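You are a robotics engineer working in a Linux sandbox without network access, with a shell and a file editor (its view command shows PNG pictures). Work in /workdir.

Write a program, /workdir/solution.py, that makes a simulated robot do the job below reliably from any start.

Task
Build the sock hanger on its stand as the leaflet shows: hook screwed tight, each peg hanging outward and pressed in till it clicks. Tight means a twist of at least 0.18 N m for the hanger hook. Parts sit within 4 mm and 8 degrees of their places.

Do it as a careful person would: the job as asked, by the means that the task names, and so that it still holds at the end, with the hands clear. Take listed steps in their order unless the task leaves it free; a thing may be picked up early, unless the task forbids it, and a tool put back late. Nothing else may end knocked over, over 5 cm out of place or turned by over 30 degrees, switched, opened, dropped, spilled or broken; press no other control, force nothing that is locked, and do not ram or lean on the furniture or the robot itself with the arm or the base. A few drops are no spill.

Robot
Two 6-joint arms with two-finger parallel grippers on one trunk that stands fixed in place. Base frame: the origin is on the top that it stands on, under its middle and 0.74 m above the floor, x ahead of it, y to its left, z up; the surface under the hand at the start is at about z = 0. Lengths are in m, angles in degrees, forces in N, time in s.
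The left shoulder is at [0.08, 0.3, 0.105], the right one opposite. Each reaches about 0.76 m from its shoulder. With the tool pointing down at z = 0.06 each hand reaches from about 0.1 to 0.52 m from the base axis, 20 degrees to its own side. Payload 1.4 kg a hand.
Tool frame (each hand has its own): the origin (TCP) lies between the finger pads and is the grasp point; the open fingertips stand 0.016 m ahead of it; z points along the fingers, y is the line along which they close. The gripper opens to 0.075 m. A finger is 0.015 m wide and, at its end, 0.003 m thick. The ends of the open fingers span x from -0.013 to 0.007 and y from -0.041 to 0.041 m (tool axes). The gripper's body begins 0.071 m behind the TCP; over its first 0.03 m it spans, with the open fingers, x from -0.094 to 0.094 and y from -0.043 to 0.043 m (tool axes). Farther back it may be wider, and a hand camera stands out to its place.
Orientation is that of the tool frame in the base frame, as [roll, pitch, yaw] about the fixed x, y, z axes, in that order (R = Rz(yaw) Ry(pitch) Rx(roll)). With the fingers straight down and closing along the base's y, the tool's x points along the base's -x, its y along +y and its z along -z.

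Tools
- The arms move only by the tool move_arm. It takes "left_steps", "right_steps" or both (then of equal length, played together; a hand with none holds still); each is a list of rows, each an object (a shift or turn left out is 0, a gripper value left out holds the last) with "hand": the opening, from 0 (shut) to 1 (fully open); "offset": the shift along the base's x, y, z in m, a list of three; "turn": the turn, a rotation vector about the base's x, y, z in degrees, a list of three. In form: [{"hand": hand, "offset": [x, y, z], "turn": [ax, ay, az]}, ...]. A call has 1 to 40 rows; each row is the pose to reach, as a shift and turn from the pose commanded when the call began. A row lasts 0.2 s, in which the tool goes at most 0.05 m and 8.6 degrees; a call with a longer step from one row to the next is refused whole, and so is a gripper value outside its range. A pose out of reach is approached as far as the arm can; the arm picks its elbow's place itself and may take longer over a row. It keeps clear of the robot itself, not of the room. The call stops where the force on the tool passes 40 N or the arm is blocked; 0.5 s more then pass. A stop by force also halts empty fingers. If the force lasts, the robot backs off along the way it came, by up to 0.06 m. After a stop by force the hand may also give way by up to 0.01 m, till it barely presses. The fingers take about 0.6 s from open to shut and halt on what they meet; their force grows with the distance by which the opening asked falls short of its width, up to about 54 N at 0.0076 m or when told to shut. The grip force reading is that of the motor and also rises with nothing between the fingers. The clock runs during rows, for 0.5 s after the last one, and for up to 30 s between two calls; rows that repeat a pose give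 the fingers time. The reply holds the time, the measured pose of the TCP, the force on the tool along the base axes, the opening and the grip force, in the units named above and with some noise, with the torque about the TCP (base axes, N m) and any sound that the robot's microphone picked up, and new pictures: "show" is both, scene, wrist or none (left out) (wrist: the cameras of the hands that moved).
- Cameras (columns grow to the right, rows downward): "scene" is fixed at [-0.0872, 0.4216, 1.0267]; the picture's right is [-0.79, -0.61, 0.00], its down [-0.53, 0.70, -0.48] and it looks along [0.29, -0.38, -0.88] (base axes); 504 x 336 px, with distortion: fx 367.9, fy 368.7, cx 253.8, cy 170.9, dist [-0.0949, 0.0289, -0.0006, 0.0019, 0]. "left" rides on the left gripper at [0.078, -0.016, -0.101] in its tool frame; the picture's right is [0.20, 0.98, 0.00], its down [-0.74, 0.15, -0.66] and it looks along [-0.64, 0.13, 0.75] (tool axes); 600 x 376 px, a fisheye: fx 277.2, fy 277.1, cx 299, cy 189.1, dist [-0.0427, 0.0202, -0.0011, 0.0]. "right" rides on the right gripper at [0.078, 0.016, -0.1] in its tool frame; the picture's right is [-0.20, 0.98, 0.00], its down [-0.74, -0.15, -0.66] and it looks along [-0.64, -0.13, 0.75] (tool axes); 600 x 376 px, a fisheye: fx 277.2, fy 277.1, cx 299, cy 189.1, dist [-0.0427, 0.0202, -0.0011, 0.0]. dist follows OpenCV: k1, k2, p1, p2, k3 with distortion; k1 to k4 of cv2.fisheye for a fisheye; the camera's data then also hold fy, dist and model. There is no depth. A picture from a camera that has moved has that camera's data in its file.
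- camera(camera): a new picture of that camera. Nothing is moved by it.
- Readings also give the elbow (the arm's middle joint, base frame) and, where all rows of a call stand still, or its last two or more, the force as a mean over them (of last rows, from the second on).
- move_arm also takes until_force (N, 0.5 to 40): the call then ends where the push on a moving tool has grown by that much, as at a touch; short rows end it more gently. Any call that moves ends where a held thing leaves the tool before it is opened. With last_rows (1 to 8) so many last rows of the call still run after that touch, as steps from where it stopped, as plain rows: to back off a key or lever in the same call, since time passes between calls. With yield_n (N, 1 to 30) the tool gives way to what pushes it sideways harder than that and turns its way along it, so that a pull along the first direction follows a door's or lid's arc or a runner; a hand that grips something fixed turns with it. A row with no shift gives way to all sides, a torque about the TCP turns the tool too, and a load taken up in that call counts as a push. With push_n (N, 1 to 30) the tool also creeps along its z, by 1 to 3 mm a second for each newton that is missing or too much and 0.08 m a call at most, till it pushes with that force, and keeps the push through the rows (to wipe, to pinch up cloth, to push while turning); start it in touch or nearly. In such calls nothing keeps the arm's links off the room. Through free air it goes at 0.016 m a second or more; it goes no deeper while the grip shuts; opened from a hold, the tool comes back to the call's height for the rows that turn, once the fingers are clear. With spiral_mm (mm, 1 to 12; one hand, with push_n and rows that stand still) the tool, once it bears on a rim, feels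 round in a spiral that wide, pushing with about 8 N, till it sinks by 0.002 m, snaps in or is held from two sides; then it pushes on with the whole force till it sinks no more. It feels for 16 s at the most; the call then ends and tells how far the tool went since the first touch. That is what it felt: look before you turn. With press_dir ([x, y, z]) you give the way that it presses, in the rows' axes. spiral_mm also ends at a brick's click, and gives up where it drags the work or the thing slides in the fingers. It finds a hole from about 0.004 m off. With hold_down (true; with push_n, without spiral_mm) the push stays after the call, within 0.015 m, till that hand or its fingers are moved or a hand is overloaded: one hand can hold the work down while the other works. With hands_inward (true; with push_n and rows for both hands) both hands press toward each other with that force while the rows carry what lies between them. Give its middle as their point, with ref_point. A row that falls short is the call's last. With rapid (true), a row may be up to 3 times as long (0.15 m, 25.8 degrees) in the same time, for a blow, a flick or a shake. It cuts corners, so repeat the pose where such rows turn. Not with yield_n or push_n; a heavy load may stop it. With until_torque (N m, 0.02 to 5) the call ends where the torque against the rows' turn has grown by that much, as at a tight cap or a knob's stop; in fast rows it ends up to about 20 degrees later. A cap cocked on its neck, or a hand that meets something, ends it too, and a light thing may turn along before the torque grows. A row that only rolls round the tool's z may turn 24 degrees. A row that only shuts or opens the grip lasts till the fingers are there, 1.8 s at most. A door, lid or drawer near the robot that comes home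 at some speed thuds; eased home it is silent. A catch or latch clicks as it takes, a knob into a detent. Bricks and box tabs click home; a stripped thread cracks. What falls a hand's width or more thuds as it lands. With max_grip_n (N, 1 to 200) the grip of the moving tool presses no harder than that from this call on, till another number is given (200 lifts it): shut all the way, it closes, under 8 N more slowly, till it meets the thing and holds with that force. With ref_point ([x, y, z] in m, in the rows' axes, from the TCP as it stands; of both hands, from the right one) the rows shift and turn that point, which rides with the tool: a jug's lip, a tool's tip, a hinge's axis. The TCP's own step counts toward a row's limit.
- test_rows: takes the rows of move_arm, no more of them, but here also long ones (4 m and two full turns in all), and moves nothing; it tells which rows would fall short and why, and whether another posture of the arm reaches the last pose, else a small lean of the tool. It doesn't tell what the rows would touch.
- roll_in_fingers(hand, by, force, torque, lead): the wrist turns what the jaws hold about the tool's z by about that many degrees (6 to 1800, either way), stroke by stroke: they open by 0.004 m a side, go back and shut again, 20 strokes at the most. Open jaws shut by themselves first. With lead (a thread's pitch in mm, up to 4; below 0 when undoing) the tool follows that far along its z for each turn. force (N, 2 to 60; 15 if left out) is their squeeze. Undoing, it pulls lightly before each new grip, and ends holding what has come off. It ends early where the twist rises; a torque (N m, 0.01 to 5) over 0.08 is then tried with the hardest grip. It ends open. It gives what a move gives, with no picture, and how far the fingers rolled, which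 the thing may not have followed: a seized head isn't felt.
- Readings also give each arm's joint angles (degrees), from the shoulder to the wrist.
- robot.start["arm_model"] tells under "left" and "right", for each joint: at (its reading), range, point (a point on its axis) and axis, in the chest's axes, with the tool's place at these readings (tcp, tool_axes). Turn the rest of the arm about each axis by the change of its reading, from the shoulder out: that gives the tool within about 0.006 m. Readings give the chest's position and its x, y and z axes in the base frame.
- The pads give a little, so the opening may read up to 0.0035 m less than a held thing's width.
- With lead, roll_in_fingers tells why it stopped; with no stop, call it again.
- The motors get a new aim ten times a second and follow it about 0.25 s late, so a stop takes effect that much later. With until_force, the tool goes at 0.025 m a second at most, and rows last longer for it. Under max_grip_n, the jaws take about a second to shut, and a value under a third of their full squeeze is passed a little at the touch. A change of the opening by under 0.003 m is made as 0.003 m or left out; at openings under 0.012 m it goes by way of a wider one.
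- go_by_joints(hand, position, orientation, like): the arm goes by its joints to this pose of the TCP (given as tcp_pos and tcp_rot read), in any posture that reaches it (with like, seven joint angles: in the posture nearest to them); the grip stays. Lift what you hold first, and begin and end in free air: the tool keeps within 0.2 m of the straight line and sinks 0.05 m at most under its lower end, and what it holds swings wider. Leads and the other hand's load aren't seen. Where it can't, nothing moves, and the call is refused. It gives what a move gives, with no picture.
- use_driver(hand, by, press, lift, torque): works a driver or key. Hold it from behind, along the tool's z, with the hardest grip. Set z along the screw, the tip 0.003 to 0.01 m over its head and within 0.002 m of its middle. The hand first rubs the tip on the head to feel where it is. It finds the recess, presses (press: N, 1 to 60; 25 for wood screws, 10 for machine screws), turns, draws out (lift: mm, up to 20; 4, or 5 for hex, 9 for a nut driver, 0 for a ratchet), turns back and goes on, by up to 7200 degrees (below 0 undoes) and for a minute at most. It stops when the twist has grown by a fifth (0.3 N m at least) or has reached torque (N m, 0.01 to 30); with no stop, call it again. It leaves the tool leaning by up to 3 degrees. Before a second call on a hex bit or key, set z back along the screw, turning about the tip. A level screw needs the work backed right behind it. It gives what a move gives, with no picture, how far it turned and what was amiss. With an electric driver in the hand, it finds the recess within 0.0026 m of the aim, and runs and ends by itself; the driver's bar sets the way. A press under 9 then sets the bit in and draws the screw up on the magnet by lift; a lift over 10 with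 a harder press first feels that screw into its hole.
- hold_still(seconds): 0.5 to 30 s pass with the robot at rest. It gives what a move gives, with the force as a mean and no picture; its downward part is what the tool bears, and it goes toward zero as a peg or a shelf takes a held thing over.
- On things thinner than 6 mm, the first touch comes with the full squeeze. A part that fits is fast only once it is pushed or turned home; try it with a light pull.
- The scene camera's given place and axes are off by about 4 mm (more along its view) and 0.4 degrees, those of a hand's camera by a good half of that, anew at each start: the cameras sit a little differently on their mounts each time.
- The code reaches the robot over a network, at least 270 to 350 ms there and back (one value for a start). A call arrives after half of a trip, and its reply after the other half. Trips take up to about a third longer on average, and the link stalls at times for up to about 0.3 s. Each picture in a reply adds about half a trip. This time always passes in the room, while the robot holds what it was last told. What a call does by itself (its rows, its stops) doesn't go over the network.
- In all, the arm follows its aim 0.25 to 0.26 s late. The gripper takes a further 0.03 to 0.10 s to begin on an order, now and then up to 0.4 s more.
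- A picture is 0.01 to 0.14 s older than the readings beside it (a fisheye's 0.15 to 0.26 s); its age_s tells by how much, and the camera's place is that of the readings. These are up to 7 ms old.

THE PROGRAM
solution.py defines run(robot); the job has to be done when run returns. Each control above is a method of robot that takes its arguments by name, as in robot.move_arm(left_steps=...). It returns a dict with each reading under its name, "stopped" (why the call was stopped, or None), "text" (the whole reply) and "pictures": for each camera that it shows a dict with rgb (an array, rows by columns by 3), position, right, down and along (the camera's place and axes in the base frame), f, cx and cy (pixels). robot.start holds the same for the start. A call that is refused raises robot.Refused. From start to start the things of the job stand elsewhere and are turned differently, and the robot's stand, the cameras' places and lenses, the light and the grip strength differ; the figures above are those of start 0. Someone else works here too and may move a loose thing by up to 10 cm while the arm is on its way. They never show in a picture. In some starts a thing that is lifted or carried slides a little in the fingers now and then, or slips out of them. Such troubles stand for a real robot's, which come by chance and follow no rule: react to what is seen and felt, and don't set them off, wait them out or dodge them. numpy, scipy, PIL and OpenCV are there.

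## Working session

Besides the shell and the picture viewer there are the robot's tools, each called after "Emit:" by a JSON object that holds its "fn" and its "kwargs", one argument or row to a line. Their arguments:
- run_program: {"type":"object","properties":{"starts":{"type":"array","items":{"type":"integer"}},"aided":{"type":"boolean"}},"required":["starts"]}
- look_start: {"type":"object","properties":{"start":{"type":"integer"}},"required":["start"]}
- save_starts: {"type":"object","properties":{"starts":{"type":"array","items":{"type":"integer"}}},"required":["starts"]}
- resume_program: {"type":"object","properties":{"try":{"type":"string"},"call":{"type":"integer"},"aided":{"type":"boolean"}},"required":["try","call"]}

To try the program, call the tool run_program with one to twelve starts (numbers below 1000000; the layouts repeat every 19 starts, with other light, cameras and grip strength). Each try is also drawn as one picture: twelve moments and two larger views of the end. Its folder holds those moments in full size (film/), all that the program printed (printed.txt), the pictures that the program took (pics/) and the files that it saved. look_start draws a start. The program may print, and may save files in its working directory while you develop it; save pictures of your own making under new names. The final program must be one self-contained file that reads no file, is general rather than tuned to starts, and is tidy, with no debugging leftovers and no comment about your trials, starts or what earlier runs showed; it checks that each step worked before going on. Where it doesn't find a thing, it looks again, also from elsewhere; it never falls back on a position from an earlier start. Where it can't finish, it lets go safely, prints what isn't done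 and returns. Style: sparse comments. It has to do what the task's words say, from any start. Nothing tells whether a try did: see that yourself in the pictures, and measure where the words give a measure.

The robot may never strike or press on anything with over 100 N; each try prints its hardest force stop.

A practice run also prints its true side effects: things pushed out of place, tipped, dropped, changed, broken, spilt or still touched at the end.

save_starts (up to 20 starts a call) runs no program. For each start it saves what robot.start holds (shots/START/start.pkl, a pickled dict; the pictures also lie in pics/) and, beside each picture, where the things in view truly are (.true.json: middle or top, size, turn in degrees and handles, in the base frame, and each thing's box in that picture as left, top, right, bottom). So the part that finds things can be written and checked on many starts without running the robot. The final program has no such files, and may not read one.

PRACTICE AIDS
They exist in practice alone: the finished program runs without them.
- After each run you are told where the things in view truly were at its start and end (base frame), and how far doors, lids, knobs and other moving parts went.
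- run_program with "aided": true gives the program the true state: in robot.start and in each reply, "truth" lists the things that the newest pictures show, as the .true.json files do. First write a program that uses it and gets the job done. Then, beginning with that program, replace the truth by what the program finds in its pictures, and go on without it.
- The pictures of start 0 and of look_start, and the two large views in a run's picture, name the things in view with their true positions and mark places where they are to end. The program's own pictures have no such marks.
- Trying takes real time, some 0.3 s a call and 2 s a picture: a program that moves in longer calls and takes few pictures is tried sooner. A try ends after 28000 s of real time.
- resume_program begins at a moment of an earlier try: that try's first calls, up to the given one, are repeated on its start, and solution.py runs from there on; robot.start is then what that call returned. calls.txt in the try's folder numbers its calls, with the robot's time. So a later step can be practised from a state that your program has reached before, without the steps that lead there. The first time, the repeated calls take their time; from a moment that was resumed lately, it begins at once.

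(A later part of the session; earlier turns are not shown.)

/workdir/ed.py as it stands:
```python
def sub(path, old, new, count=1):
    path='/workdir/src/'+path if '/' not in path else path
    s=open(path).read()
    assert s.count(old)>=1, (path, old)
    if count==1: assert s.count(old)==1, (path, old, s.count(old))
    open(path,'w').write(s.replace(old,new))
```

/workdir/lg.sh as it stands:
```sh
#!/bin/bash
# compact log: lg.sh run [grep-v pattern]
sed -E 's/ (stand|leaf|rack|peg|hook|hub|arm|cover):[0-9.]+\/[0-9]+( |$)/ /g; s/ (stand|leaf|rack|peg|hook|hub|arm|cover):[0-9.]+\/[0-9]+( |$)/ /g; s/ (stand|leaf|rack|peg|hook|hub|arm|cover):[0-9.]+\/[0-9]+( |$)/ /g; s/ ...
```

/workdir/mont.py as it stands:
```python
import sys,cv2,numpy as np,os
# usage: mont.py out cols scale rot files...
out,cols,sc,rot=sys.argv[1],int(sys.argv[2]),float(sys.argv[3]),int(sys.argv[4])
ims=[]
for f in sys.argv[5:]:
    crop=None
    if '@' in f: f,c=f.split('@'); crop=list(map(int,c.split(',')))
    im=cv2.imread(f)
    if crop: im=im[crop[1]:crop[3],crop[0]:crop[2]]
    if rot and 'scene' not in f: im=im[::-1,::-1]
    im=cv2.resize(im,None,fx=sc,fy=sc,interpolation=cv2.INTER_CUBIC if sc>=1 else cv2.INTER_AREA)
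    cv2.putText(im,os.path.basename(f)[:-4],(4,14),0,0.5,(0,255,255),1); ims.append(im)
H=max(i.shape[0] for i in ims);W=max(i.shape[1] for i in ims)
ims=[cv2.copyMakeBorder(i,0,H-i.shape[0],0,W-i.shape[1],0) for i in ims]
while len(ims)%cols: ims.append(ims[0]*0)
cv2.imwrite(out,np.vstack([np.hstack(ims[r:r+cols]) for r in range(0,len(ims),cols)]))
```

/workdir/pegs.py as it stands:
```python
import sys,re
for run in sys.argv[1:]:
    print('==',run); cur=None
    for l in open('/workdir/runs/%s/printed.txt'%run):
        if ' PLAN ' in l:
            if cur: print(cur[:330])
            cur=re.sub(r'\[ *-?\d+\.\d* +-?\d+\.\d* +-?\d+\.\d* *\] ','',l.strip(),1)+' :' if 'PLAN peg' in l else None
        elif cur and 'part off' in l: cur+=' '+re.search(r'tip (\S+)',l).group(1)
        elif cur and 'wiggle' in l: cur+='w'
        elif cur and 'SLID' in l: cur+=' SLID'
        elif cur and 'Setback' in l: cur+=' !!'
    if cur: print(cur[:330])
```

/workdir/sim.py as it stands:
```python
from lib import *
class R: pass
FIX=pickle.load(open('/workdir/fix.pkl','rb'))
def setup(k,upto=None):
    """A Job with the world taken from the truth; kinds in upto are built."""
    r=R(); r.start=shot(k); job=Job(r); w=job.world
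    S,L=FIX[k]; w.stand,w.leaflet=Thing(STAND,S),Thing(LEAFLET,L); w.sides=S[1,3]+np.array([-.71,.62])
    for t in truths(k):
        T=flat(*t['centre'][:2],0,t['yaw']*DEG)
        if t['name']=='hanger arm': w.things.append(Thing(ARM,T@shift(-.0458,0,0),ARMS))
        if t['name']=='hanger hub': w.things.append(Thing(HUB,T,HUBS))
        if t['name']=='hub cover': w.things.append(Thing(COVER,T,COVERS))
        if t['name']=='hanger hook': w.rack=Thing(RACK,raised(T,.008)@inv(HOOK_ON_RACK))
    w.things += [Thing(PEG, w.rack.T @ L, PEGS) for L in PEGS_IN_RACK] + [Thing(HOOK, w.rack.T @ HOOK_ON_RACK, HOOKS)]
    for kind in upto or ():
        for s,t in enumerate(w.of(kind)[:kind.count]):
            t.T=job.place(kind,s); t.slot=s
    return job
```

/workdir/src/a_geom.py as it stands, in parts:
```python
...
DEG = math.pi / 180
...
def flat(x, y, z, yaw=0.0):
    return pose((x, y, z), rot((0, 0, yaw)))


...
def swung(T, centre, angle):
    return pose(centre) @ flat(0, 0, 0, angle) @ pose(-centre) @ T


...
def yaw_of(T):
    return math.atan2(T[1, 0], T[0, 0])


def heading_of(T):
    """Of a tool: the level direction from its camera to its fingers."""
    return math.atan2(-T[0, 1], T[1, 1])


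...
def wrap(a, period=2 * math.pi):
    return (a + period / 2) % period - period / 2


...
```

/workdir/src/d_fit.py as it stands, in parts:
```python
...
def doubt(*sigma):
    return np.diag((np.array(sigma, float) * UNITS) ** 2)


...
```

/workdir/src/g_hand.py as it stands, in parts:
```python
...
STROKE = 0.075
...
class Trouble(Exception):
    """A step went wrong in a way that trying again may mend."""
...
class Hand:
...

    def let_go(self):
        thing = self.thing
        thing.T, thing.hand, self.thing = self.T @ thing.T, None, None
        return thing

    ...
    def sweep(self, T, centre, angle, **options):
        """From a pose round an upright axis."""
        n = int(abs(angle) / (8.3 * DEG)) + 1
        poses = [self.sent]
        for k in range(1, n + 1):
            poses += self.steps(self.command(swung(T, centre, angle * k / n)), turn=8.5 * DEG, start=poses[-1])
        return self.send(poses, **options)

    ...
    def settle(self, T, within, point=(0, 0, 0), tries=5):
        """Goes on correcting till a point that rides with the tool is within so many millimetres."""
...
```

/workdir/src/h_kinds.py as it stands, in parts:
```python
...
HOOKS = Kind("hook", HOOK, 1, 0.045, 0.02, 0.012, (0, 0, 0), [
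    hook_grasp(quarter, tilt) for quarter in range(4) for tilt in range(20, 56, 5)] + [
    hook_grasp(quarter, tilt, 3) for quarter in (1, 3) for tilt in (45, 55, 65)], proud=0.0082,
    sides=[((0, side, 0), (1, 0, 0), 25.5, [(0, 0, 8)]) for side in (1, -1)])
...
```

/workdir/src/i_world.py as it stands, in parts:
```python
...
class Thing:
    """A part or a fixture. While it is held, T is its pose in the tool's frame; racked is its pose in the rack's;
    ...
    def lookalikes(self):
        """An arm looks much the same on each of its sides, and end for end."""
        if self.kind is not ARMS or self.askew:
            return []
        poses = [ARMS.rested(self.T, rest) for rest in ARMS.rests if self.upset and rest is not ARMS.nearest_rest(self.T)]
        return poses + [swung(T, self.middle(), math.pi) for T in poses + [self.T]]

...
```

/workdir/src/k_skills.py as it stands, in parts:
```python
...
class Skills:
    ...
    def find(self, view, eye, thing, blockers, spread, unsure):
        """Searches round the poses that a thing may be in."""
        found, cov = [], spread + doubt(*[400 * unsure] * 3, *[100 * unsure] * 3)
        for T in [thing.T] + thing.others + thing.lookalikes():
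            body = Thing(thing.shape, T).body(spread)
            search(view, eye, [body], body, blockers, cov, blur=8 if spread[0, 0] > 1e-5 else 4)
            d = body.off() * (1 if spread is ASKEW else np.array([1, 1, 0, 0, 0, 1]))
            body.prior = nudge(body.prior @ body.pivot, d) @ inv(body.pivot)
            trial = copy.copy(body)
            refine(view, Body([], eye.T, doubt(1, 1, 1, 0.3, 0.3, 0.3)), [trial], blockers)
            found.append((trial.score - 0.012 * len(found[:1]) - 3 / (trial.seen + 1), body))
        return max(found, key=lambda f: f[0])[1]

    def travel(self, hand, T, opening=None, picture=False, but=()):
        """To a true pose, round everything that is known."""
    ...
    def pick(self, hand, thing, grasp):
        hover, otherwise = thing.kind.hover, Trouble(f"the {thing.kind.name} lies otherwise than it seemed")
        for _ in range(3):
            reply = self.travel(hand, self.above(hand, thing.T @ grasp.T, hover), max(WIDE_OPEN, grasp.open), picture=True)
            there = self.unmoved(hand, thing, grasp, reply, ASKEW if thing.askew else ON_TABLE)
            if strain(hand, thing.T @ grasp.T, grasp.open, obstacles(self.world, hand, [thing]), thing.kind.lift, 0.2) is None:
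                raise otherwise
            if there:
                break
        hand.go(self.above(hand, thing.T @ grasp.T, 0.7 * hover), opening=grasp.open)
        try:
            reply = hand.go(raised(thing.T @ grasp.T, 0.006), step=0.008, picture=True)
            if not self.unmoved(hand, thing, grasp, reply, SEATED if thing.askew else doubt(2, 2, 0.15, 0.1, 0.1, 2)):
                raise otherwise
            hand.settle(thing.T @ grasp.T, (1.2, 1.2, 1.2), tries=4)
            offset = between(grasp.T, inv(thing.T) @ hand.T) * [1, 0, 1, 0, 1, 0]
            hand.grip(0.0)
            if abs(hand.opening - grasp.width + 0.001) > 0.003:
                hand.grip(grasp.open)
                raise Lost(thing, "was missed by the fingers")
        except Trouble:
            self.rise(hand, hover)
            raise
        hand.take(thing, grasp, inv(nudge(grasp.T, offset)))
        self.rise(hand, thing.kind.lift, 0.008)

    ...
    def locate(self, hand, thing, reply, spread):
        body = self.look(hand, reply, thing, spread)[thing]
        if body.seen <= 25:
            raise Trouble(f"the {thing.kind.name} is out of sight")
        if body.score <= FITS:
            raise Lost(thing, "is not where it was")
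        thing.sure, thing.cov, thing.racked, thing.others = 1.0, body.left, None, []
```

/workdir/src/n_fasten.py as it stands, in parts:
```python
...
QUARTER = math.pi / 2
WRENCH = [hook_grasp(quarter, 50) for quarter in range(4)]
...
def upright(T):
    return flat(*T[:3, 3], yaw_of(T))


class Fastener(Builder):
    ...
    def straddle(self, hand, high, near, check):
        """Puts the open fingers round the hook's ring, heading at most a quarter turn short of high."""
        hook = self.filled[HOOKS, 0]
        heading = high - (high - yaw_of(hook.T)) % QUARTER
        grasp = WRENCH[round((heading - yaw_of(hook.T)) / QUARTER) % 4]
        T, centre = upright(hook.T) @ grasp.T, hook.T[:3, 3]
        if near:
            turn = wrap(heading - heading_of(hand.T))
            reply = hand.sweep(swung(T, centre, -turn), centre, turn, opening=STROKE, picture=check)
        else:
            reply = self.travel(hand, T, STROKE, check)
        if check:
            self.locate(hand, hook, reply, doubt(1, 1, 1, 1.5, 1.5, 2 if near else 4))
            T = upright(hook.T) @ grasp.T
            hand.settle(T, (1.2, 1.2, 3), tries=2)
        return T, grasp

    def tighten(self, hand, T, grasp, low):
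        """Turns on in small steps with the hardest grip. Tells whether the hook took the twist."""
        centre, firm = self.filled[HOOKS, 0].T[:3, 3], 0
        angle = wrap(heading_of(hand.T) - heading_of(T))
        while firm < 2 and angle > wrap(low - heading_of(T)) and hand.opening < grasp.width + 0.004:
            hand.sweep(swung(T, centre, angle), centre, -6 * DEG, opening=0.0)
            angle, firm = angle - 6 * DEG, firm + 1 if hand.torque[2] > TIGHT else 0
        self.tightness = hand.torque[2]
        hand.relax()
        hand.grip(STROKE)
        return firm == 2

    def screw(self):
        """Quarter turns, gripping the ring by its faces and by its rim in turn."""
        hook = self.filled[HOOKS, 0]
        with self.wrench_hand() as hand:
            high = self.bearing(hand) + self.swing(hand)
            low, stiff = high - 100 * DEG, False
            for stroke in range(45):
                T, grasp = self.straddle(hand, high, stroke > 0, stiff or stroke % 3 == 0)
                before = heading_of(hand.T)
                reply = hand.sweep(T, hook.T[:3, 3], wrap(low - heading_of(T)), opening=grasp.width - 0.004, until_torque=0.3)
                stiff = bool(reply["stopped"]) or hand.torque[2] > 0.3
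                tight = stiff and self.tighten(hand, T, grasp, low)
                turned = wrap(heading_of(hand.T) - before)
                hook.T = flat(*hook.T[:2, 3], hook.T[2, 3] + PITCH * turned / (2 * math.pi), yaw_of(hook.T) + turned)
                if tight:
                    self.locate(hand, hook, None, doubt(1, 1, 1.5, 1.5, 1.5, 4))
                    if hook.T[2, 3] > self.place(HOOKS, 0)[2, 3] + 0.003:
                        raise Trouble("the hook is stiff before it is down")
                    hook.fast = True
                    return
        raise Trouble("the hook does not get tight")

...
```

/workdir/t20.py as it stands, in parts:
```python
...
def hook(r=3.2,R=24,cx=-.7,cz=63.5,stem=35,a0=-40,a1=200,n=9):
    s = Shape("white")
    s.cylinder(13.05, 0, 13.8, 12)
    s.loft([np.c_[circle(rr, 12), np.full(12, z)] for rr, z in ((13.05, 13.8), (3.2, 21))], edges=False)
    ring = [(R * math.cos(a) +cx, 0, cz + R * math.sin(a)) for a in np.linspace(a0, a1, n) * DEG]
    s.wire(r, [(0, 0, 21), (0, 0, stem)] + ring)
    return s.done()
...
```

```bash
cd /workdir && cp -r src old/src13 && cat dev.py && cat mock.py && ls runs/034_start9154/pics | sed -n '1,4p;$p' && grep -c SLID runs/034_start9154/printed.txt; ./lg.sh 034_start5201 | grep -E "Setback|ROOM|TIGHTEN|SET DOWN|LOSE|SLID|stopped in|snap|PRESS " | cut -c1-200; python3 pegs.py 034_start5201 2>/dev/null;  ./lg.sh 034_start9154 | grep -E "Setback|SLID" | head -4
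```

```text
from lib import *
exec(open('/workdir/src/z_dev.py').read())
def looks(run):
    """(call, picture path, record) for every look of a run; record = name,mount,width,q,lash,read,eyeT,prior,items"""
    run=glob.glob('/workdir/runs/%s*'%run)[0]; out=[]
    pics=[(p,np.array(json.load(open(p[:-4]+'.json'))['position'])) for p in sorted(glob.glob(run+'/pics/*_left.png')+glob.glob(run+'/pics/*_right.png'))]
    for f in sorted(glob.glob(run+'/ov/*.pkl')):
        d=pickle.load(open(f,'rb')); name,read=d[0],d[5]
        want=apply(read,(0.078,0.016 if name=='right' else -0.016,-0.1005))
        c=[(norm(p[1]-want),k) for k,p in enumerate(pics) if name in p[0]][:3]
        if not c: continue
        k=next((k for e,k in c if e<0.003),None)
        if k is None: continue
        out.append((int(f[-8:-4]),pics[k][0],d)); pics=pics[k+1:]
    return out
# kinematic stand-in for the robot, to catch Python errors and planning dead ends
from sim import *
exec(open('/workdir/src/z_dev.py').read()); Skills.look=_look
_save=save; save=lambda *a:None
exec(open('/workdir/exp/e6.py').read())
class Mock:
    class Refused(Exception): pass
    def __init__(s,k):
        s.start=shot(k); s.job=None; s.state=dict(s.start); s.cmd={}; s.turned=0; s.rows=0; s.calls=0; s.floor={}
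    def camera(s,camera): return s.state
    def move_arm(s,show=None,until_torque=None,until_force=None,**kw):
        (key,rows),=kw.items(); name=key[:-6]; hand=s.job.hands[name=='right']; assert 0<len(rows)<=40
        T0=s.cmd.get(name,hand.sent); prev=T0; st=dict(s.state); st['stopped']=None; st['text']='time'; s.rows+=len(rows)+2.5; s.calls+=1
        if until_torque and s.turned>=5: rows=rows[:2]; st['stopped']='torque'
        for r in rows:
            T=pose(T0[:3,3]+r['offset'],rot(np.array(r['turn'])*DEG)@T0[:3,:3]); d=between(prev,T)
            if norm(d[:3])>0.05 or norm(d[3:])>8.6*DEG: raise s.Refused('step %s'%six(d))
            prev=T
        s.cmd[name]=T; F=0
        if BEAR[0] is not None:
            F=s.load=s.load+4; T=hand.reach(BEAR[0])[0]
            if F>19: st['text']='heard: snap'
        else: s.load=-4
        if hand.thing and SEAT[0] is not None:
            P=T@hand.thing.T; G=SEAT[0](); low=G[2,3]+hand.thing.kind.proud*.8
            if P[2,3]<low and norm((P-G)[:2,3])<.006: T=raised(T,low-P[2,3])
        q=hand.chain.solve(T); assert q is not None
        if hand.chain.room(q)<0: log('OUT OF RANGE',name,np.round(q/DEG))
        J=np.array(st[name+'_joint angles'],float); J[hand.chain.use]=q/DEG; st[name+'_joint angles']=J
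        st[name+'_tcp_pos']=T[:3,3]; st[name+'_tcp_rot']=Rotation.from_matrix(T[:3,:3]).as_euler('xyz',degrees=True); st[name+'_force']=[0,0,F]
        if 'hand' in rows[-1]: st[name+'_grip_width']=max(rows[-1]['hand']*STROKE,WIDTH[0])
        s.turned+=until_torque is not None
        st[name+'_torque']=[0,0,0.5 if s.turned>5 and s.job.filled[HOOKS,0].fast==False else 0]
        s.state=st; return st
WIDTH=[0]; SEAT=[None]
wrap_method(Builder,'seat',before=lambda s,h,p: SEAT.__setitem__(0,p))
_pick=Skills.pick
def pick(s,hand,thing,grasp): WIDTH[0]=grasp.width-0.001; _pick(s,hand,thing,grasp)
Skills.pick=pick
wrap_method(Hand,'let_go',lambda s,r: WIDTH.__setitem__(0,0))
def look(s,hand,reply=None,focus=None,spread=None):
    if not focus: return {}
    if focus.kind is HOOKS and focus.built and s.robot.r.turned>5: focus.T[2,3]=s.place(HOOKS,0)[2,3]
    b=focus.body(SEATED); b.score,b.seen=1,100
    return {focus:b}
Skills.look=look
def fresh(k,upto=None):
    j0=setup(k,upto); m=Mock(k); job=Job(Proxy(m)); m.job=job; w=job.world
    w.__dict__.update({a:b for a,b in j0.world.__dict__.items() if a!='hands'})
    for t in w.things: t.sure=1; t.cov=SEATED
    for h in job.hands: job.park(h)
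    job.ready=True
    return job,m
if __name__=='__main__':
  for k in map(int,sys.argv[1:]):
    job,m=fresh(k); t0=time.time(); job.make_room()
    _skew=Fastener.skew
    job.skew=lambda: (_skew(job),2*DEG)[1]
    job.work(); job.leave(); print('RESULT',k,[t[0] for t in job.to_do()],m.calls,'calls',m.rows*0.2,'s',round(time.time()-t0))
000_left.json
000_left.png
000_right.json
000_right.png
359_left.png
0
[19] ROOM before [524. 76. -0.] yaw -12.0 tilt 0.0
[29] ROOM after [526.8 72.7 0. ] yaw -11.1 tilt 0.0
[257] move_arm stopped: stopped in row 8 (right hand): the torque grew by the amount asked; the commanded pose is now the measured one ['stopped in row 8 (right hand): th
[264] TIGHTEN True
[579] PRESS right {2: '[0, 0, 0]/240/30', 3: '[0, 0, 0]/180/10', 4: '[0, 0, 0]/120/20', 5: '[0, 0, 0]/60/20'} hold [ 10.6 38.6 119.2] -105 60
[594] move_arm stopped: None ['heard: snap']
[605] move_arm stopped: None ['heard: snap']
[615] move_arm stopped: None ['heard: snap']
[625] move_arm stopped: None ['heard: snap']
[630] PRESS left {0: '[0, 0, 0]/270/10', 6: '[0, 0, 0]/300/30', 7: '[0, 0, 0]/270/20'} hold [-33.4 -18.3 120.7] 30 50
[647] move_arm stopped: None ['heard: snap']
[658] move_arm stopped: None ['heard: snap']
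[668] move_arm stopped: None ['heard: snap']
[673] PRESS left {1: '[0, 0, 0]/240/10'} hold [ -0.3 -37.9 121. ] 90 50
[686] move_arm stopped: None ['heard: snap']
== 034_start5201
[268] PLAN peg right [3, 0, 2]/180/25 slot 3 : 23.3 20.2 13.2 12.5 18.2 12.5w 12.6w 12.7 12.7 19.7 12.7w 12.7w 12.8 12.8 17.7 12.8w 12.8w 12.9 12.9 17.3 12.9w 12.9w 12.9 12.9 17.5 12.9w 13.0w 13.0 13.0 18.1 13.1w 13.1w 13.1 13.1 19.6 13.9 12.5 16.8 12.6w 12.6w 12.5 12.5 18.5 12.5w 12.6w 12.6 12.6 17.3 12.6w 12.6w 12.7 12.7 18.7 
[384] PLAN peg right [3, 0, 2]/180/25 slot 3 : 24.5 19.2 13.1w 12.5w 7.9 4.8
[404] PLAN peg right [0, 0, 0]/90/25 slot 5 : 27.8 16.7 13.9 12.5 20.1 3.5
[422] PLAN peg right [3, 0, 2]/180/25 slot 2 : 26.1 17.7 7.2 4.4
[438] PLAN peg right [0, 0, 0]/90/45 slot 6 : 24.3 13.4 6.4 5.0w 5.3w 5.2
[456] PLAN peg left [3, 0, 2]/180/25 slot 0 : 26.2 18.4 12.5w 12.6w 12.7 12.7 17.0 13.0w 13.0w 13.1 13.1 17.4 6.2 4.1
[485] PLAN peg right [3, 0, 2]/180/25 slot 2 : 26.2 19.0 8.1 2.5
[504] PLAN peg right [0, 0, 0]/270/25 slot 1 : 25.5 14.1 7.6 2.8
[520] PLAN peg right [3, 0, 2]/180/25 slot 2 : 27.0 20.7 6.1 2.7
[536] PLAN peg left [0, 0, 0]/270/25 slot 7 : 25.3 16.3 5.8 2.8
[550] PLAN peg left [3, 0, 2]/180/25 slot 0 : 24.4 15.1 6.1 3.0
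[564] PLAN peg right [3, 0, 2]/180/25 slot 2 : 25.4 19.8 7.8 2.6
Setback: the hook is not where it was.
Setback: the hook is not where it was.
Setback: the hook is not where it was.
Setback: the hook is not where it was.
```

```bash
cd /workdir && cat > _e.py <<'EOF'
from ed import sub
sub('k_skills.py', '''        """Searches round the poses that a thing may be in."""
        found, cov = [], spread + doubt(*[400 * unsure] * 3, *[100 * unsure] * 3)
        for T in [thing.T] + thing.others + thing.lookalikes():
            body = Thing(thing.shape, T).body(spread)
''', '''        """Searches round the poses that a thing may be in; a hook that fits poorly is tried at every turn."""
        cov = spread + doubt(*[400 * unsure] * 3, *[100 * unsure] * 3)

        def fitted(T):
            body = Thing(thing.shape, T).body(spread)
''')
sub('k_skills.py', '''            found.append((trial.score - 0.012 * len(found[:1]) - 3 / (trial.seen + 1), body))
        return max(found, key=lambda f: f[0])[1]
''', '''            return trial.score - 0.012 * (T is not thing.T) - 3 / (trial.seen + 1), body

        found = [fitted(T) for T in [thing.T] + thing.others + thing.lookalikes()]
        if thing.kind is HOOKS and found[0][0] < 0.53:
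            found += [fitted(thing.T @ flat(0, 0, 0, turn * DEG)) for turn in range(10, 360, 10)]
        return max(found, key=lambda f: f[0])[1]
''')
sub('n_fasten.py', '''        heading = high - (high - yaw_of(hook.T)) % QUARTER
        grasp = WRENCH[round((heading - yaw_of(hook.T)) / QUARTER) % 4]
        T, centre = upright(hook.T) @ grasp.T, hook.T[:3, 3]
        if near:
            turn = wrap(heading - heading_of(hand.T))
            reply = hand.sweep(swung(T, centre, -turn), centre, turn, opening=STROKE, picture=check)
        else:
            reply = self.travel(hand, T, STROKE, check)
        if check:
            self.locate(hand, hook, reply, doubt(1, 1, 1, 1.5, 1.5, 2 if near else 4))
            T = upright(hook.T) @ grasp.T
            hand.settle(T, (1.2, 1.2, 3), tries=2)
        return T, grasp
''', '''        for _ in range(3):
            heading = high - (high - yaw_of(hook.T)) % QUARTER
            grasp = WRENCH[round((heading - yaw_of(hook.T)) / QUARTER) % 4]
            T, centre = upright(hook.T) @ grasp.T, hook.T[:3, 3]
            if near:
                turn = wrap(heading - heading_of(hand.T))
                reply = hand.sweep(swung(T, centre, -turn), centre, turn, opening=STROKE, picture=check)
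            else:
                reply = self.travel(hand, T, STROKE, check)
            if not check:
                return T, grasp
            self.locate(hand, hook, reply, doubt(1, 1, 1, 1.5, 1.5, 2 if near else 4))
            T, near = upright(hook.T) @ grasp.T, True
            if abs(wrap(heading_of(T) - heading)) < 12 * DEG:
                hand.settle(T, (1.2, 1.2, 3), tries=2)
                return T, grasp
        raise Trouble("it can't be seen how the hook is turned")
''')
sub('n_fasten.py', '''wrap(low - heading_of(T)) and hand.opening < grasp.width + 0.004:''', '''wrap(low - heading_of(T)) and hand.holds(grasp):''')
sub('n_fasten.py', '''            low, stiff = high - 100 * DEG, False
            for stroke in range(45):
                T, grasp = self.straddle(hand, high, stroke > 0, stiff or stroke % 3 == 0)
''', '''            low, smooth = high - 100 * DEG, True
            for stroke in range(45):
                T, grasp = self.straddle(hand, high, stroke > 0, not smooth or stroke % 3 == 0)
''')
sub('n_fasten.py', '''                stiff = bool(reply["stopped"]) or hand.torque[2] > 0.3
                tight = stiff and self.tighten(hand, T, grasp, low)
''', '''                smooth = not reply["stopped"] and hand.torque[2] < 0.3 and hand.holds(grasp)
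                tight = not smooth and self.tighten(hand, T, grasp, low)
''')
sub('g_hand.py', '''    def let_go(self):
''', '''    def holds(self, grasp):
        return abs(self.opening - grasp.width + 0.001) <= 0.003

    def let_go(self):
''')
sub('k_skills.py', '''            if abs(hand.opening - grasp.width + 0.001) > 0.003:
''', '''            if not hand.holds(grasp):
''')
EOF
python3 _e.py && python3 build.py exp/e6.py && python3 undef.py; cat lib.py | head -40; grep -h "sweep" runs/02[6-9]*/printed.txt runs/03*/printed.txt | sed -E 's/.* open ([0-9.]+) .*/\1/' | sort -n | uniq -c | tr '\n' ' '
```

```text
2665 lines
undefined set()
unknown attrs set()
unused {'CK', 'state', 'truth'}
import glob,os,json,pickle,sys,time
for f in sorted(glob.glob('/workdir/src/[a-y]_*.py')): exec(compile(open(f).read(),f,'exec'))
np.set_printoptions(suppress=True,linewidth=200,precision=2)
def loadv(path):
    p=json.load(open(path[:-4]+'.json')); p['rgb']=cv2.imread(path)[:,:,::-1].copy(); v=View(p); v.name=path; return v
def shot(k): return pickle.load(open(f'/workdir/shots/{k}/start.pkl','rb'))
def truths(k):
    out={}
    for c in ('scene','left','right'):
        for t in json.load(open(f'/workdir/shots/{k}/pics/000_{c}.true.json'))['things']: out[(t['name'],tuple(t['centre']))]=t
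    return list(out.values())
def overlay(view,objs,C):
    out=[np.zeros((0,2))]; Ts=[(s,inv(C)@T) for s,T in objs]
    for k,(s,T) in enumerate(Ts):
        i,uv,n=visible(view,s,T,Ts[:k]+Ts[k+1:]); out.append(uv)
    return np.vstack(out)

def mm(v): return np.round(np.asarray(v)*1000,1)
def six(d): return np.round(np.asarray(d)/UNITS,1)
      1 6.9       9 7.2      27 7.3      16 7.4      35 7.5      73 7.6      10 7.7       4 7.9       1 49.8       1 52.4       3 52.6       2 53.1       2 53.2       2 53.5       2 53.6       2 53.7       7 53.9      10 54.0      20 54.1      45 54.2       9 54.3      47 54.4      68 54.5      14 54.6       6 54.7       2 54.8 
```

```bash
cd /workdir && sed -n '/^\[268\] PLAN/,/^\[404\] PLAN/p' runs/034_start5201/printed.txt | grep -E "part off|released|HOME|PLAN|took" | cut -c1-130 | awk 'NR<=22 || NR%3==0 || /HOME|PLAN|released/' | head -70; d=runs/034_start5201/ov; ls $d | grep jpg | sed -n '/027[4-9]\|028[0-9]\|030[0-9]/p' | tr '\n' ' '
```

```text
[268] PLAN peg [ 309.4 -254.7   42. ] right [3, 0, 2]/180/25 slot 3 
[273]    took peg [ 0.8  0.  -0.1 -0.  -0.3  0. ] open 11.2
[275]    part off [ 2.3 -1.4 23.3 -0.3  0.6 -0.5] tip 23.3 F [-0.1 -1.7 -3. ] M [ 0.04 -0.06  0.04] lag [0.8 0.2 0.7]
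[276]    part off [-0.2 -2.5 20.7 -0.   0.4 -0.3] tip 20.2 F [-0.6  0.1  0.1] M [ 0.    0.03 -0.02] lag [-0.9  0.1 -1.4]
[282]    part off [-2.1  1.6 13.6  0.2  0.5 -0.1] tip 13.2 F [0.1 1.5 1.8] M [-0.06  0.1  -0.05] lag [-4.8 -1.6 -3.5]
[282]    part off [-2.1  1.6 13.6  0.2  0.5 -0.1] tip 12.5 F [0.1 1.5 1.8] M [-0.06  0.1  -0.05] lag [-4.8 -1.6 -3.5]
[284]    part off [-1.2  1.2 19.3  0.2  0.6 -0.1] tip 18.2 F [2.1 1.1 0.4] M [0.03 0.02 0.03] lag [-2.6 -1.4  1.3]
[286]    part off [ 0.2 -0.4 13.6  0.2  0.3 -0. ] tip 12.5 F [2.5 2.  3.8] M [-0.08  0.04  0.  ] lag [-4.4 -1.  -3.4]
[287]    part off [-1.2 -0.7 13.7  0.2  1.1  0.3] tip 12.6 F [1.2 0.4 1.4] M [0.01 0.05 0.01] lag [-5.6 -1.1 -2.7]
[288]    part off [ 0.  -2.  13.8  0.2  1.3 -0.2] tip 12.7 F [ 0.2 -0.1  1.3] M [-0.02 -0.04  0.04] lag [-6.3 -1.1 -2.8]
[288]    part off [ 0.  -2.  13.8  0.2  1.3 -0.2] tip 12.7 F [ 0.2 -0.1  1.3] M [-0.02 -0.04  0.04] lag [-6.3 -1.1 -2.8]
[290]    part off [ 1.8 -2.4 20.8 -0.1  0.3 -0.4] tip 19.7 F [-1.5 -1.3 -1.6] M [ 0.02  0.   -0.05] lag [-1.5  0.  -1. ]
[292]    part off [-0.6  0.7 13.8  0.2  0.5  0. ] tip 12.7 F [0.9 1.1 4.1] M [-0.05  0.05 -0.01] lag [-5.1 -0.3 -4.9]
[293]    part off [-1.6  0.9 13.8  0.   1.2  0.5] tip 12.7 F [ 0.3 -0.1  2.7] M [-0.05  0.07  0.02] lag [-5.7 -0.4 -4.2]
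[294]    part off [-2.   0.6 13.9  0.   1.7  0.1] tip 12.8 F [-1.4  0.2  1.2] M [0.02 0.   0.01] lag [-7.9 -1.2 -3.3]
[294]    part off [-2.   0.6 13.9  0.   1.7  0.1] tip 12.8 F [-1.4  0.2  1.2] M [0.02 0.   0.01] lag [-7.9 -1.2 -3.3]
[296]    part off [ 3.   0.4 18.8  0.   0.   0.1] tip 17.7 F [-1.1 -0.3 -0.9] M [0.03 0.01 0.01] lag [-1.2 -0.  -0.4]
[298]    part off [ 2.1 -1.  13.9  0.1  0.5  0. ] tip 12.8 F [1.  1.2 4.7] M [-0.06  0.1   0.04] lag [-4.3 -0.2 -4.7]
[299]    part off [-0.1 -0.7 13.9  0.   1.2  0.2] tip 12.8 F [0.  0.9 2.6] M [-0.03  0.02 -0.01] lag [-5.9 -1.3 -3.8]
[300]    part off [ 1.1  0.3 14.  -0.   1.7 -0.6] tip 12.9 F [-1.3  0.5 -0.1] M [ 0.03 -0.1   0.02] lag [-7.3 -1.3 -3.2]
[300]    part off [ 1.1  0.3 14.  -0.   1.7 -0.6] tip 12.9 F [-1.3  0.5 -0.1] M [ 0.03 -0.1   0.02] lag [-7.3 -1.3 -3.2]
[302]    part off [ 0.4  0.7 18.4 -0.  -0.  -0.1] tip 17.3 F [-0.4 -0.5 -2.3] M [ 0.06 -0.05 -0.06] lag [ 0.1 -1.  -0.3]
[307]    part off [-4.4 -0.2 14.   0.   1.5 -0.1] tip 12.9 F [-0.4 -0.9  1.9] M [0.01 0.01 0.01] lag [-4.8 -0.4 -3.8]
[310]    part off [ 2.6 -1.9 18.6  0.1  0.3 -0.3] tip 17.5 F [ 1.   0.2 -0.1] M [ 0.02 -0.03  0.  ] lag [-2.2  0.3  0.9]
[317]    part off [ 3.3 -2.8 14.1  0.2  1.2 -0.6] tip 13.0 F [ 0.2 -0.1  2.5] M [-0.05  0.01  0.02] lag [-6.1 -0.8 -3. ]
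[325]    part off [-3.7  1.3 14.2  0.2  0.7 -0. ] tip 13.1 F [ 0.  -0.2  2.6] M [-0.02  0.05  0.02] lag [-4.4 -1.3 -3.7]
[327]    part off [-3.9 -0.6 14.2  0.2  1.3  0. ] tip 13.1 F [0.2 0.  2.2] M [-0.04  0.01  0.01] lag [-5.4 -0.7 -3.2]
[332]    part off [-1.1 -0.1 14.3 -0.1  1.1  0.1] tip 12.5 F [0.8 0.4 4.9] M [-0.04  0.08  0.01] lag [-5.4 -0.6 -5.5]
[338]    part off [-0.9 -0.6 14.4 -0.1  1.1  0.3] tip 12.6 F [ 0.5 -0.2  0.4] M [0.03 0.   0.01] lag [-5.7 -0.6 -3. ]
[341]    part off [ 2.5 -1.1 20.4  0.   0.2 -0.2] tip 18.5 F [-1.4 -1.5 -1.5] M [-0.01  0.   -0.01] lag [-0.7 -0.2  0. ]
[345]    part off [-0.4  1.1 14.4  0.3  1.3  0.3] tip 12.6 F [-0.7 -0.2  1.7] M [ 0.01 -0.04 -0.04] lag [-7.2 -1.7 -3.1]
[350]    part off [ 3.3 -1.2 14.4 -0.2  0.7 -0.2] tip 12.6 F [1.1 1.  3. ] M [-0.03  0.06  0.  ] lag [-4.3 -1.  -3.8]
[352]    part off [ 2.6  0.3 14.5  0.2  1.5  0.6] tip 12.7 F [-0.2 -1.7 -0.5] M [ 0.06 -0.06  0.02] lag [-7.  -0.7 -2.3]
[357]    part off [-2.9  0.1 14.5  0.1  1.   0. ] tip 12.7 F [-0.8 -0.4  2.2] M [-0.02  0.04 -0.01] lag [-6.  -1.1 -4.5]
[360]    part off [ 5.2 -1.  16.7 -0.1 -0.3 -0.4] tip 14.8 F [-1.4 -0.1  0.6] M [0.01 0.   0.  ] lag [-1.  -0.3  2.6]
[364]    part off [ 4.5  1.7 14.6  0.1  1.6  0.8] tip 12.9 F [ 0.3 -0.3  1.7] M [ 0.   -0.03  0.01] lag [-6.2 -1.3 -1.9]
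[370]    part off [-2.7 -0.6 14.6  0.1  0.5  0. ] tip 12.8 F [1.6 0.8 2.9] M [0.01 0.1  0.02] lag [-4.7 -1.2 -3.4]
[372]    part off [-3.  -1.6 14.6  0.1  1.3 -0.7] tip 12.8 F [-1.  -0.8  1.6] M [ 0.02 -0.02  0.01] lag [-6.1 -0.5 -2.5]
[380]    part off [ 0.6 -0.4  9.4  0.2 -0.2 -0. ] tip 9.0 F [1.8 0.4 0.6] M [0.01 0.04 0.01] lag [-0.7 -0.1 -1.4]
[384]    released peg [381.2 -99.4 106.4] yaw -89.1 tilt 0.6
[384]    HOME? peg 4 [ 0.1  0.4  3.  -0.3  0.5  0.2] True
[384] PLAN peg [ 359.5 -254.5   42.2] right [3, 0, 2]/180/25 slot 3 
[394]    part off [ 0.4 -5.9 24.5 -0.2  1.8 -1.5] tip 24.5 F [-2.2 -4.3 -3.9] M [ 0.1  -0.04  0.05] lag [0.  1.3 0.9]
[399]    part off [-2.4  0.9 12.9  0.3  2.3  0.2] tip 12.5 F [-1.4 -1.3  1.3] M [-0.04 -0.05  0.01] lag [-5.1 -0.6 -3.6]
[404]    released peg [295.3 -63.8 105.3] yaw -135.8 tilt 0.8
[404]    HOME? peg 3 [ 0.   0.5  3.   0.1  0.8 -0. ] True
[404] PLAN peg [ 460.1 -325.3   42.1] right [0, 0, 0]/90/25 slot 5 
0275_right.jpg 0276_right.jpg 0282_right.jpg 0284_right.jpg 0286_right.jpg 0287_right.jpg 0288_right.jpg 0300_right.jpg 0302_right.jpg 0306_right.jpg 0307_right.jpg 0308_right.jpg 
```

```bash
cd /workdir && d=runs/034_start5201/ov; ls $d | grep jpg | sed -n '/039[0-9]\|040[0-4]/p' | tr '\n' ' '; sed -n '/^\[394\] look/,/^\[404\] PLAN/p' runs/034_start5201/printed.txt | cut -c1-330;  sed -n '/^\[286\] look/p;/^\[300\] look/p' runs/034_start5201/printed.txt | cut -c1-400; python3 mont.py /tmp/m1.png 2 1.6 0 $d/0286_right.jpg@300,250,900,700 $d/0300_right.jpg@300,250,900,700 $d/0399_right.jpg@300,250,900,700 $d/0401_right.jpg@300,250,900,700
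```

```text
0394_right.jpg 0395_right.jpg 0398_right.jpg 0399_right.jpg 0400_right.jpg 0401_right.jpg 0404_right.jpg [394] look right eye [ 0.5 -0.2 -0.1  0.1 -0.  -0. ] stand:0.75/482 leaf:0.83/109 rack:0.74/898 hook:0.33/31 peg:0.57/323 cover:0.65/97 hub:0.45/49 arm:0.66/141 arm:0.71/135 arm:0.86/173 arm:0.75/156 arm:0.80/180 arm:0.28/25 *peg:0.56/248[-0. -0. -0. -0.4 -1.9 0.2] 0.5s
[394]    part off [ 0.4 -5.9 24.5 -0.2  1.8 -1.5] tip 24.5 F [-2.2 -4.3 -3.9] M [ 0.1  -0.04  0.05] lag [0.  1.3 0.9]
[395] look right eye [-0.2  0.4 -0.1 -0.1 -0.  -0.1] stand:0.73/462 leaf:0.84/113 rack:0.73/850 hook:0.59/28 peg:0.61/349 cover:0.62/86 hub:0.46/48 arm:0.69/135 arm:0.71/129 arm:0.88/172 arm:0.74/148 arm:0.83/179 arm:0.30/36 *peg:0.58/244[-0.5 -0. -0.2 -0.5 -1.7 0.2] 0.5s
[395]    part off [-0.3 -3.4 19.7 -0.1 -0.2  0.1] tip 19.2 F [-0.8 -1.3 -0.8] M [-0.04 -0.01 -0.02] lag [-1.   2.  -0.6]
[398] look right eye [-0.2 -0.4 -0.   0.1 -0.   0.1] stand:0.77/443 leaf:0.89/107 rack:0.74/833 hook:0.48/18 peg:0.62/353 cover:0.58/88 hub:0.47/58 arm:0.59/122 arm:0.71/116 arm:0.86/172 arm:0.70/148 arm:0.83/179 arm:0.60/50 *peg:0.60/237[-0.9 0.1 -0.6 -0.5 -1.1 0. ] 0.5s
[398]    part off [-0.4  1.8 13.6  0.   0.1  0.5] tip 13.1 F [0.6 1.  2.8] M [-0.07  0.04  0.02] lag [-2.8 -0.5 -3.9]
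[398]    wiggle
[399] look right eye [-0.1  0.2 -0.  -0.  -0.  -0. ] stand:0.78/453 leaf:0.86/110 rack:0.74/794 hook:0.54/23 peg:0.61/352 cover:0.63/90 hub:0.49/56 arm:0.59/132 arm:0.74/121 arm:0.84/172 arm:0.70/150 arm:0.83/179 arm:0.63/51 *peg:0.60/244[-0.3 0.1 -0.1 -0.4 -1.8 -0. ] 0.5s
[399]    part off [-2.4  0.9 12.9  0.3  2.3  0.2] tip 12.5 F [-1.4 -1.3  1.3] M [-0.04 -0.05  0.01] lag [-5.1 -0.6 -3.6]
[399]    wiggle
[400] look right eye [ 0.1  0.5  0.2 -0.1  0.1 -0.1] stand:0.76/444 leaf:0.88/107 rack:0.73/832 hook:0.55/22 peg:0.62/354 cover:0.61/79 hub:0.50/49 arm:0.61/119 arm:0.69/115 arm:0.86/172 arm:0.72/138 arm:0.83/179 arm:0.72/47 *peg:0.56/244[-0.2 0. -0.1 -0.3 -1.9 0. ] 0.5s
[400]    part off [ 1.7 -0.5  8.4 -0.   0.7  0.2] tip 7.9 F [ 0.1  0.7 -0.7] M [ 0.02 -0.01 -0.03] lag [-1.4  0.2 -0.1]
[401] look right eye [ 0.2  0.2  0.  -0.   0.  -0. ] stand:0.72/447 leaf:0.86/104 rack:0.73/826 hook:0.55/11 peg:0.61/354 cover:0.65/72 hub:0.42/44 arm:0.55/116 arm:0.69/109 arm:0.86/172 arm:0.69/134 arm:0.83/179 arm:0.84/45 *peg:0.57/237[-0.9 -0. -0.6 -0.4 -0.9 0. ] 0.5s
[401]    part off [ 1.1 -0.5  5.3 -0.1 -0.5  0.1] tip 4.8 F [-0.1 -0.5  2.1] M [-0.04  0.03  0.  ] lag [-0.9  0.1 -2.6]
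[404] look right eye [ 0.1 -0.2  0.1 -0.  -0.1  0. ] stand:0.77/472 leaf:0.84/111 rack:0.73/928 hook:0.48/89 peg:0.67/352 cover:0.65/119 hub:0.41/73 arm:0.64/126 arm:0.00/3 arm:0.69/117 arm:0.87/172 arm:0.76/134 arm:0.84/179 arm:0.19/9 arm:0.61/115 peg:0.63/325[ 0.4 -0.2 -0.1 0.1 0.8 0.9] 0.6s
[404]    released peg [295.3 -63.8 105.3] yaw -135.8 tilt 0.8
[404]    HOME? peg 3 [ 0.   0.5  3.   0.1  0.8 -0. ] True
[404] PLAN peg [ 460.1 -325.3   42.1] right [0, 0, 0]/90/25 slot 5 
[286] look right eye [-0.1 -0.3 -0.   0.1  0.   0. ] stand:0.78/443 leaf:0.82/110 rack:0.73/870 hook:0.61/25 cover:0.66/83 hub:0.48/49 arm:0.66/132 arm:0.74/142 arm:0.80/176 arm:0.73/148 arm:0.80/176 arm:0.24/50 *peg:0.62/237[-0.2 -0.2 -0.3 -0.2 -0.7 -0.2] 0.4s
[300] look right eye [-0.1 -0.3 -0.   0.1 -0.   0.1] stand:0.76/449 leaf:0.82/114 rack:0.74/851 hook:0.46/22 cover:0.65/89 hub:0.49/52 arm:0.61/132 arm:0.75/140 arm:0.81/176 arm:0.72/155 arm:0.82/174 arm:0.22/46 *peg:0.64/237[-0.2 -0.3 -0.3 -0.2 -0.7 -0.2] 0.5s
```

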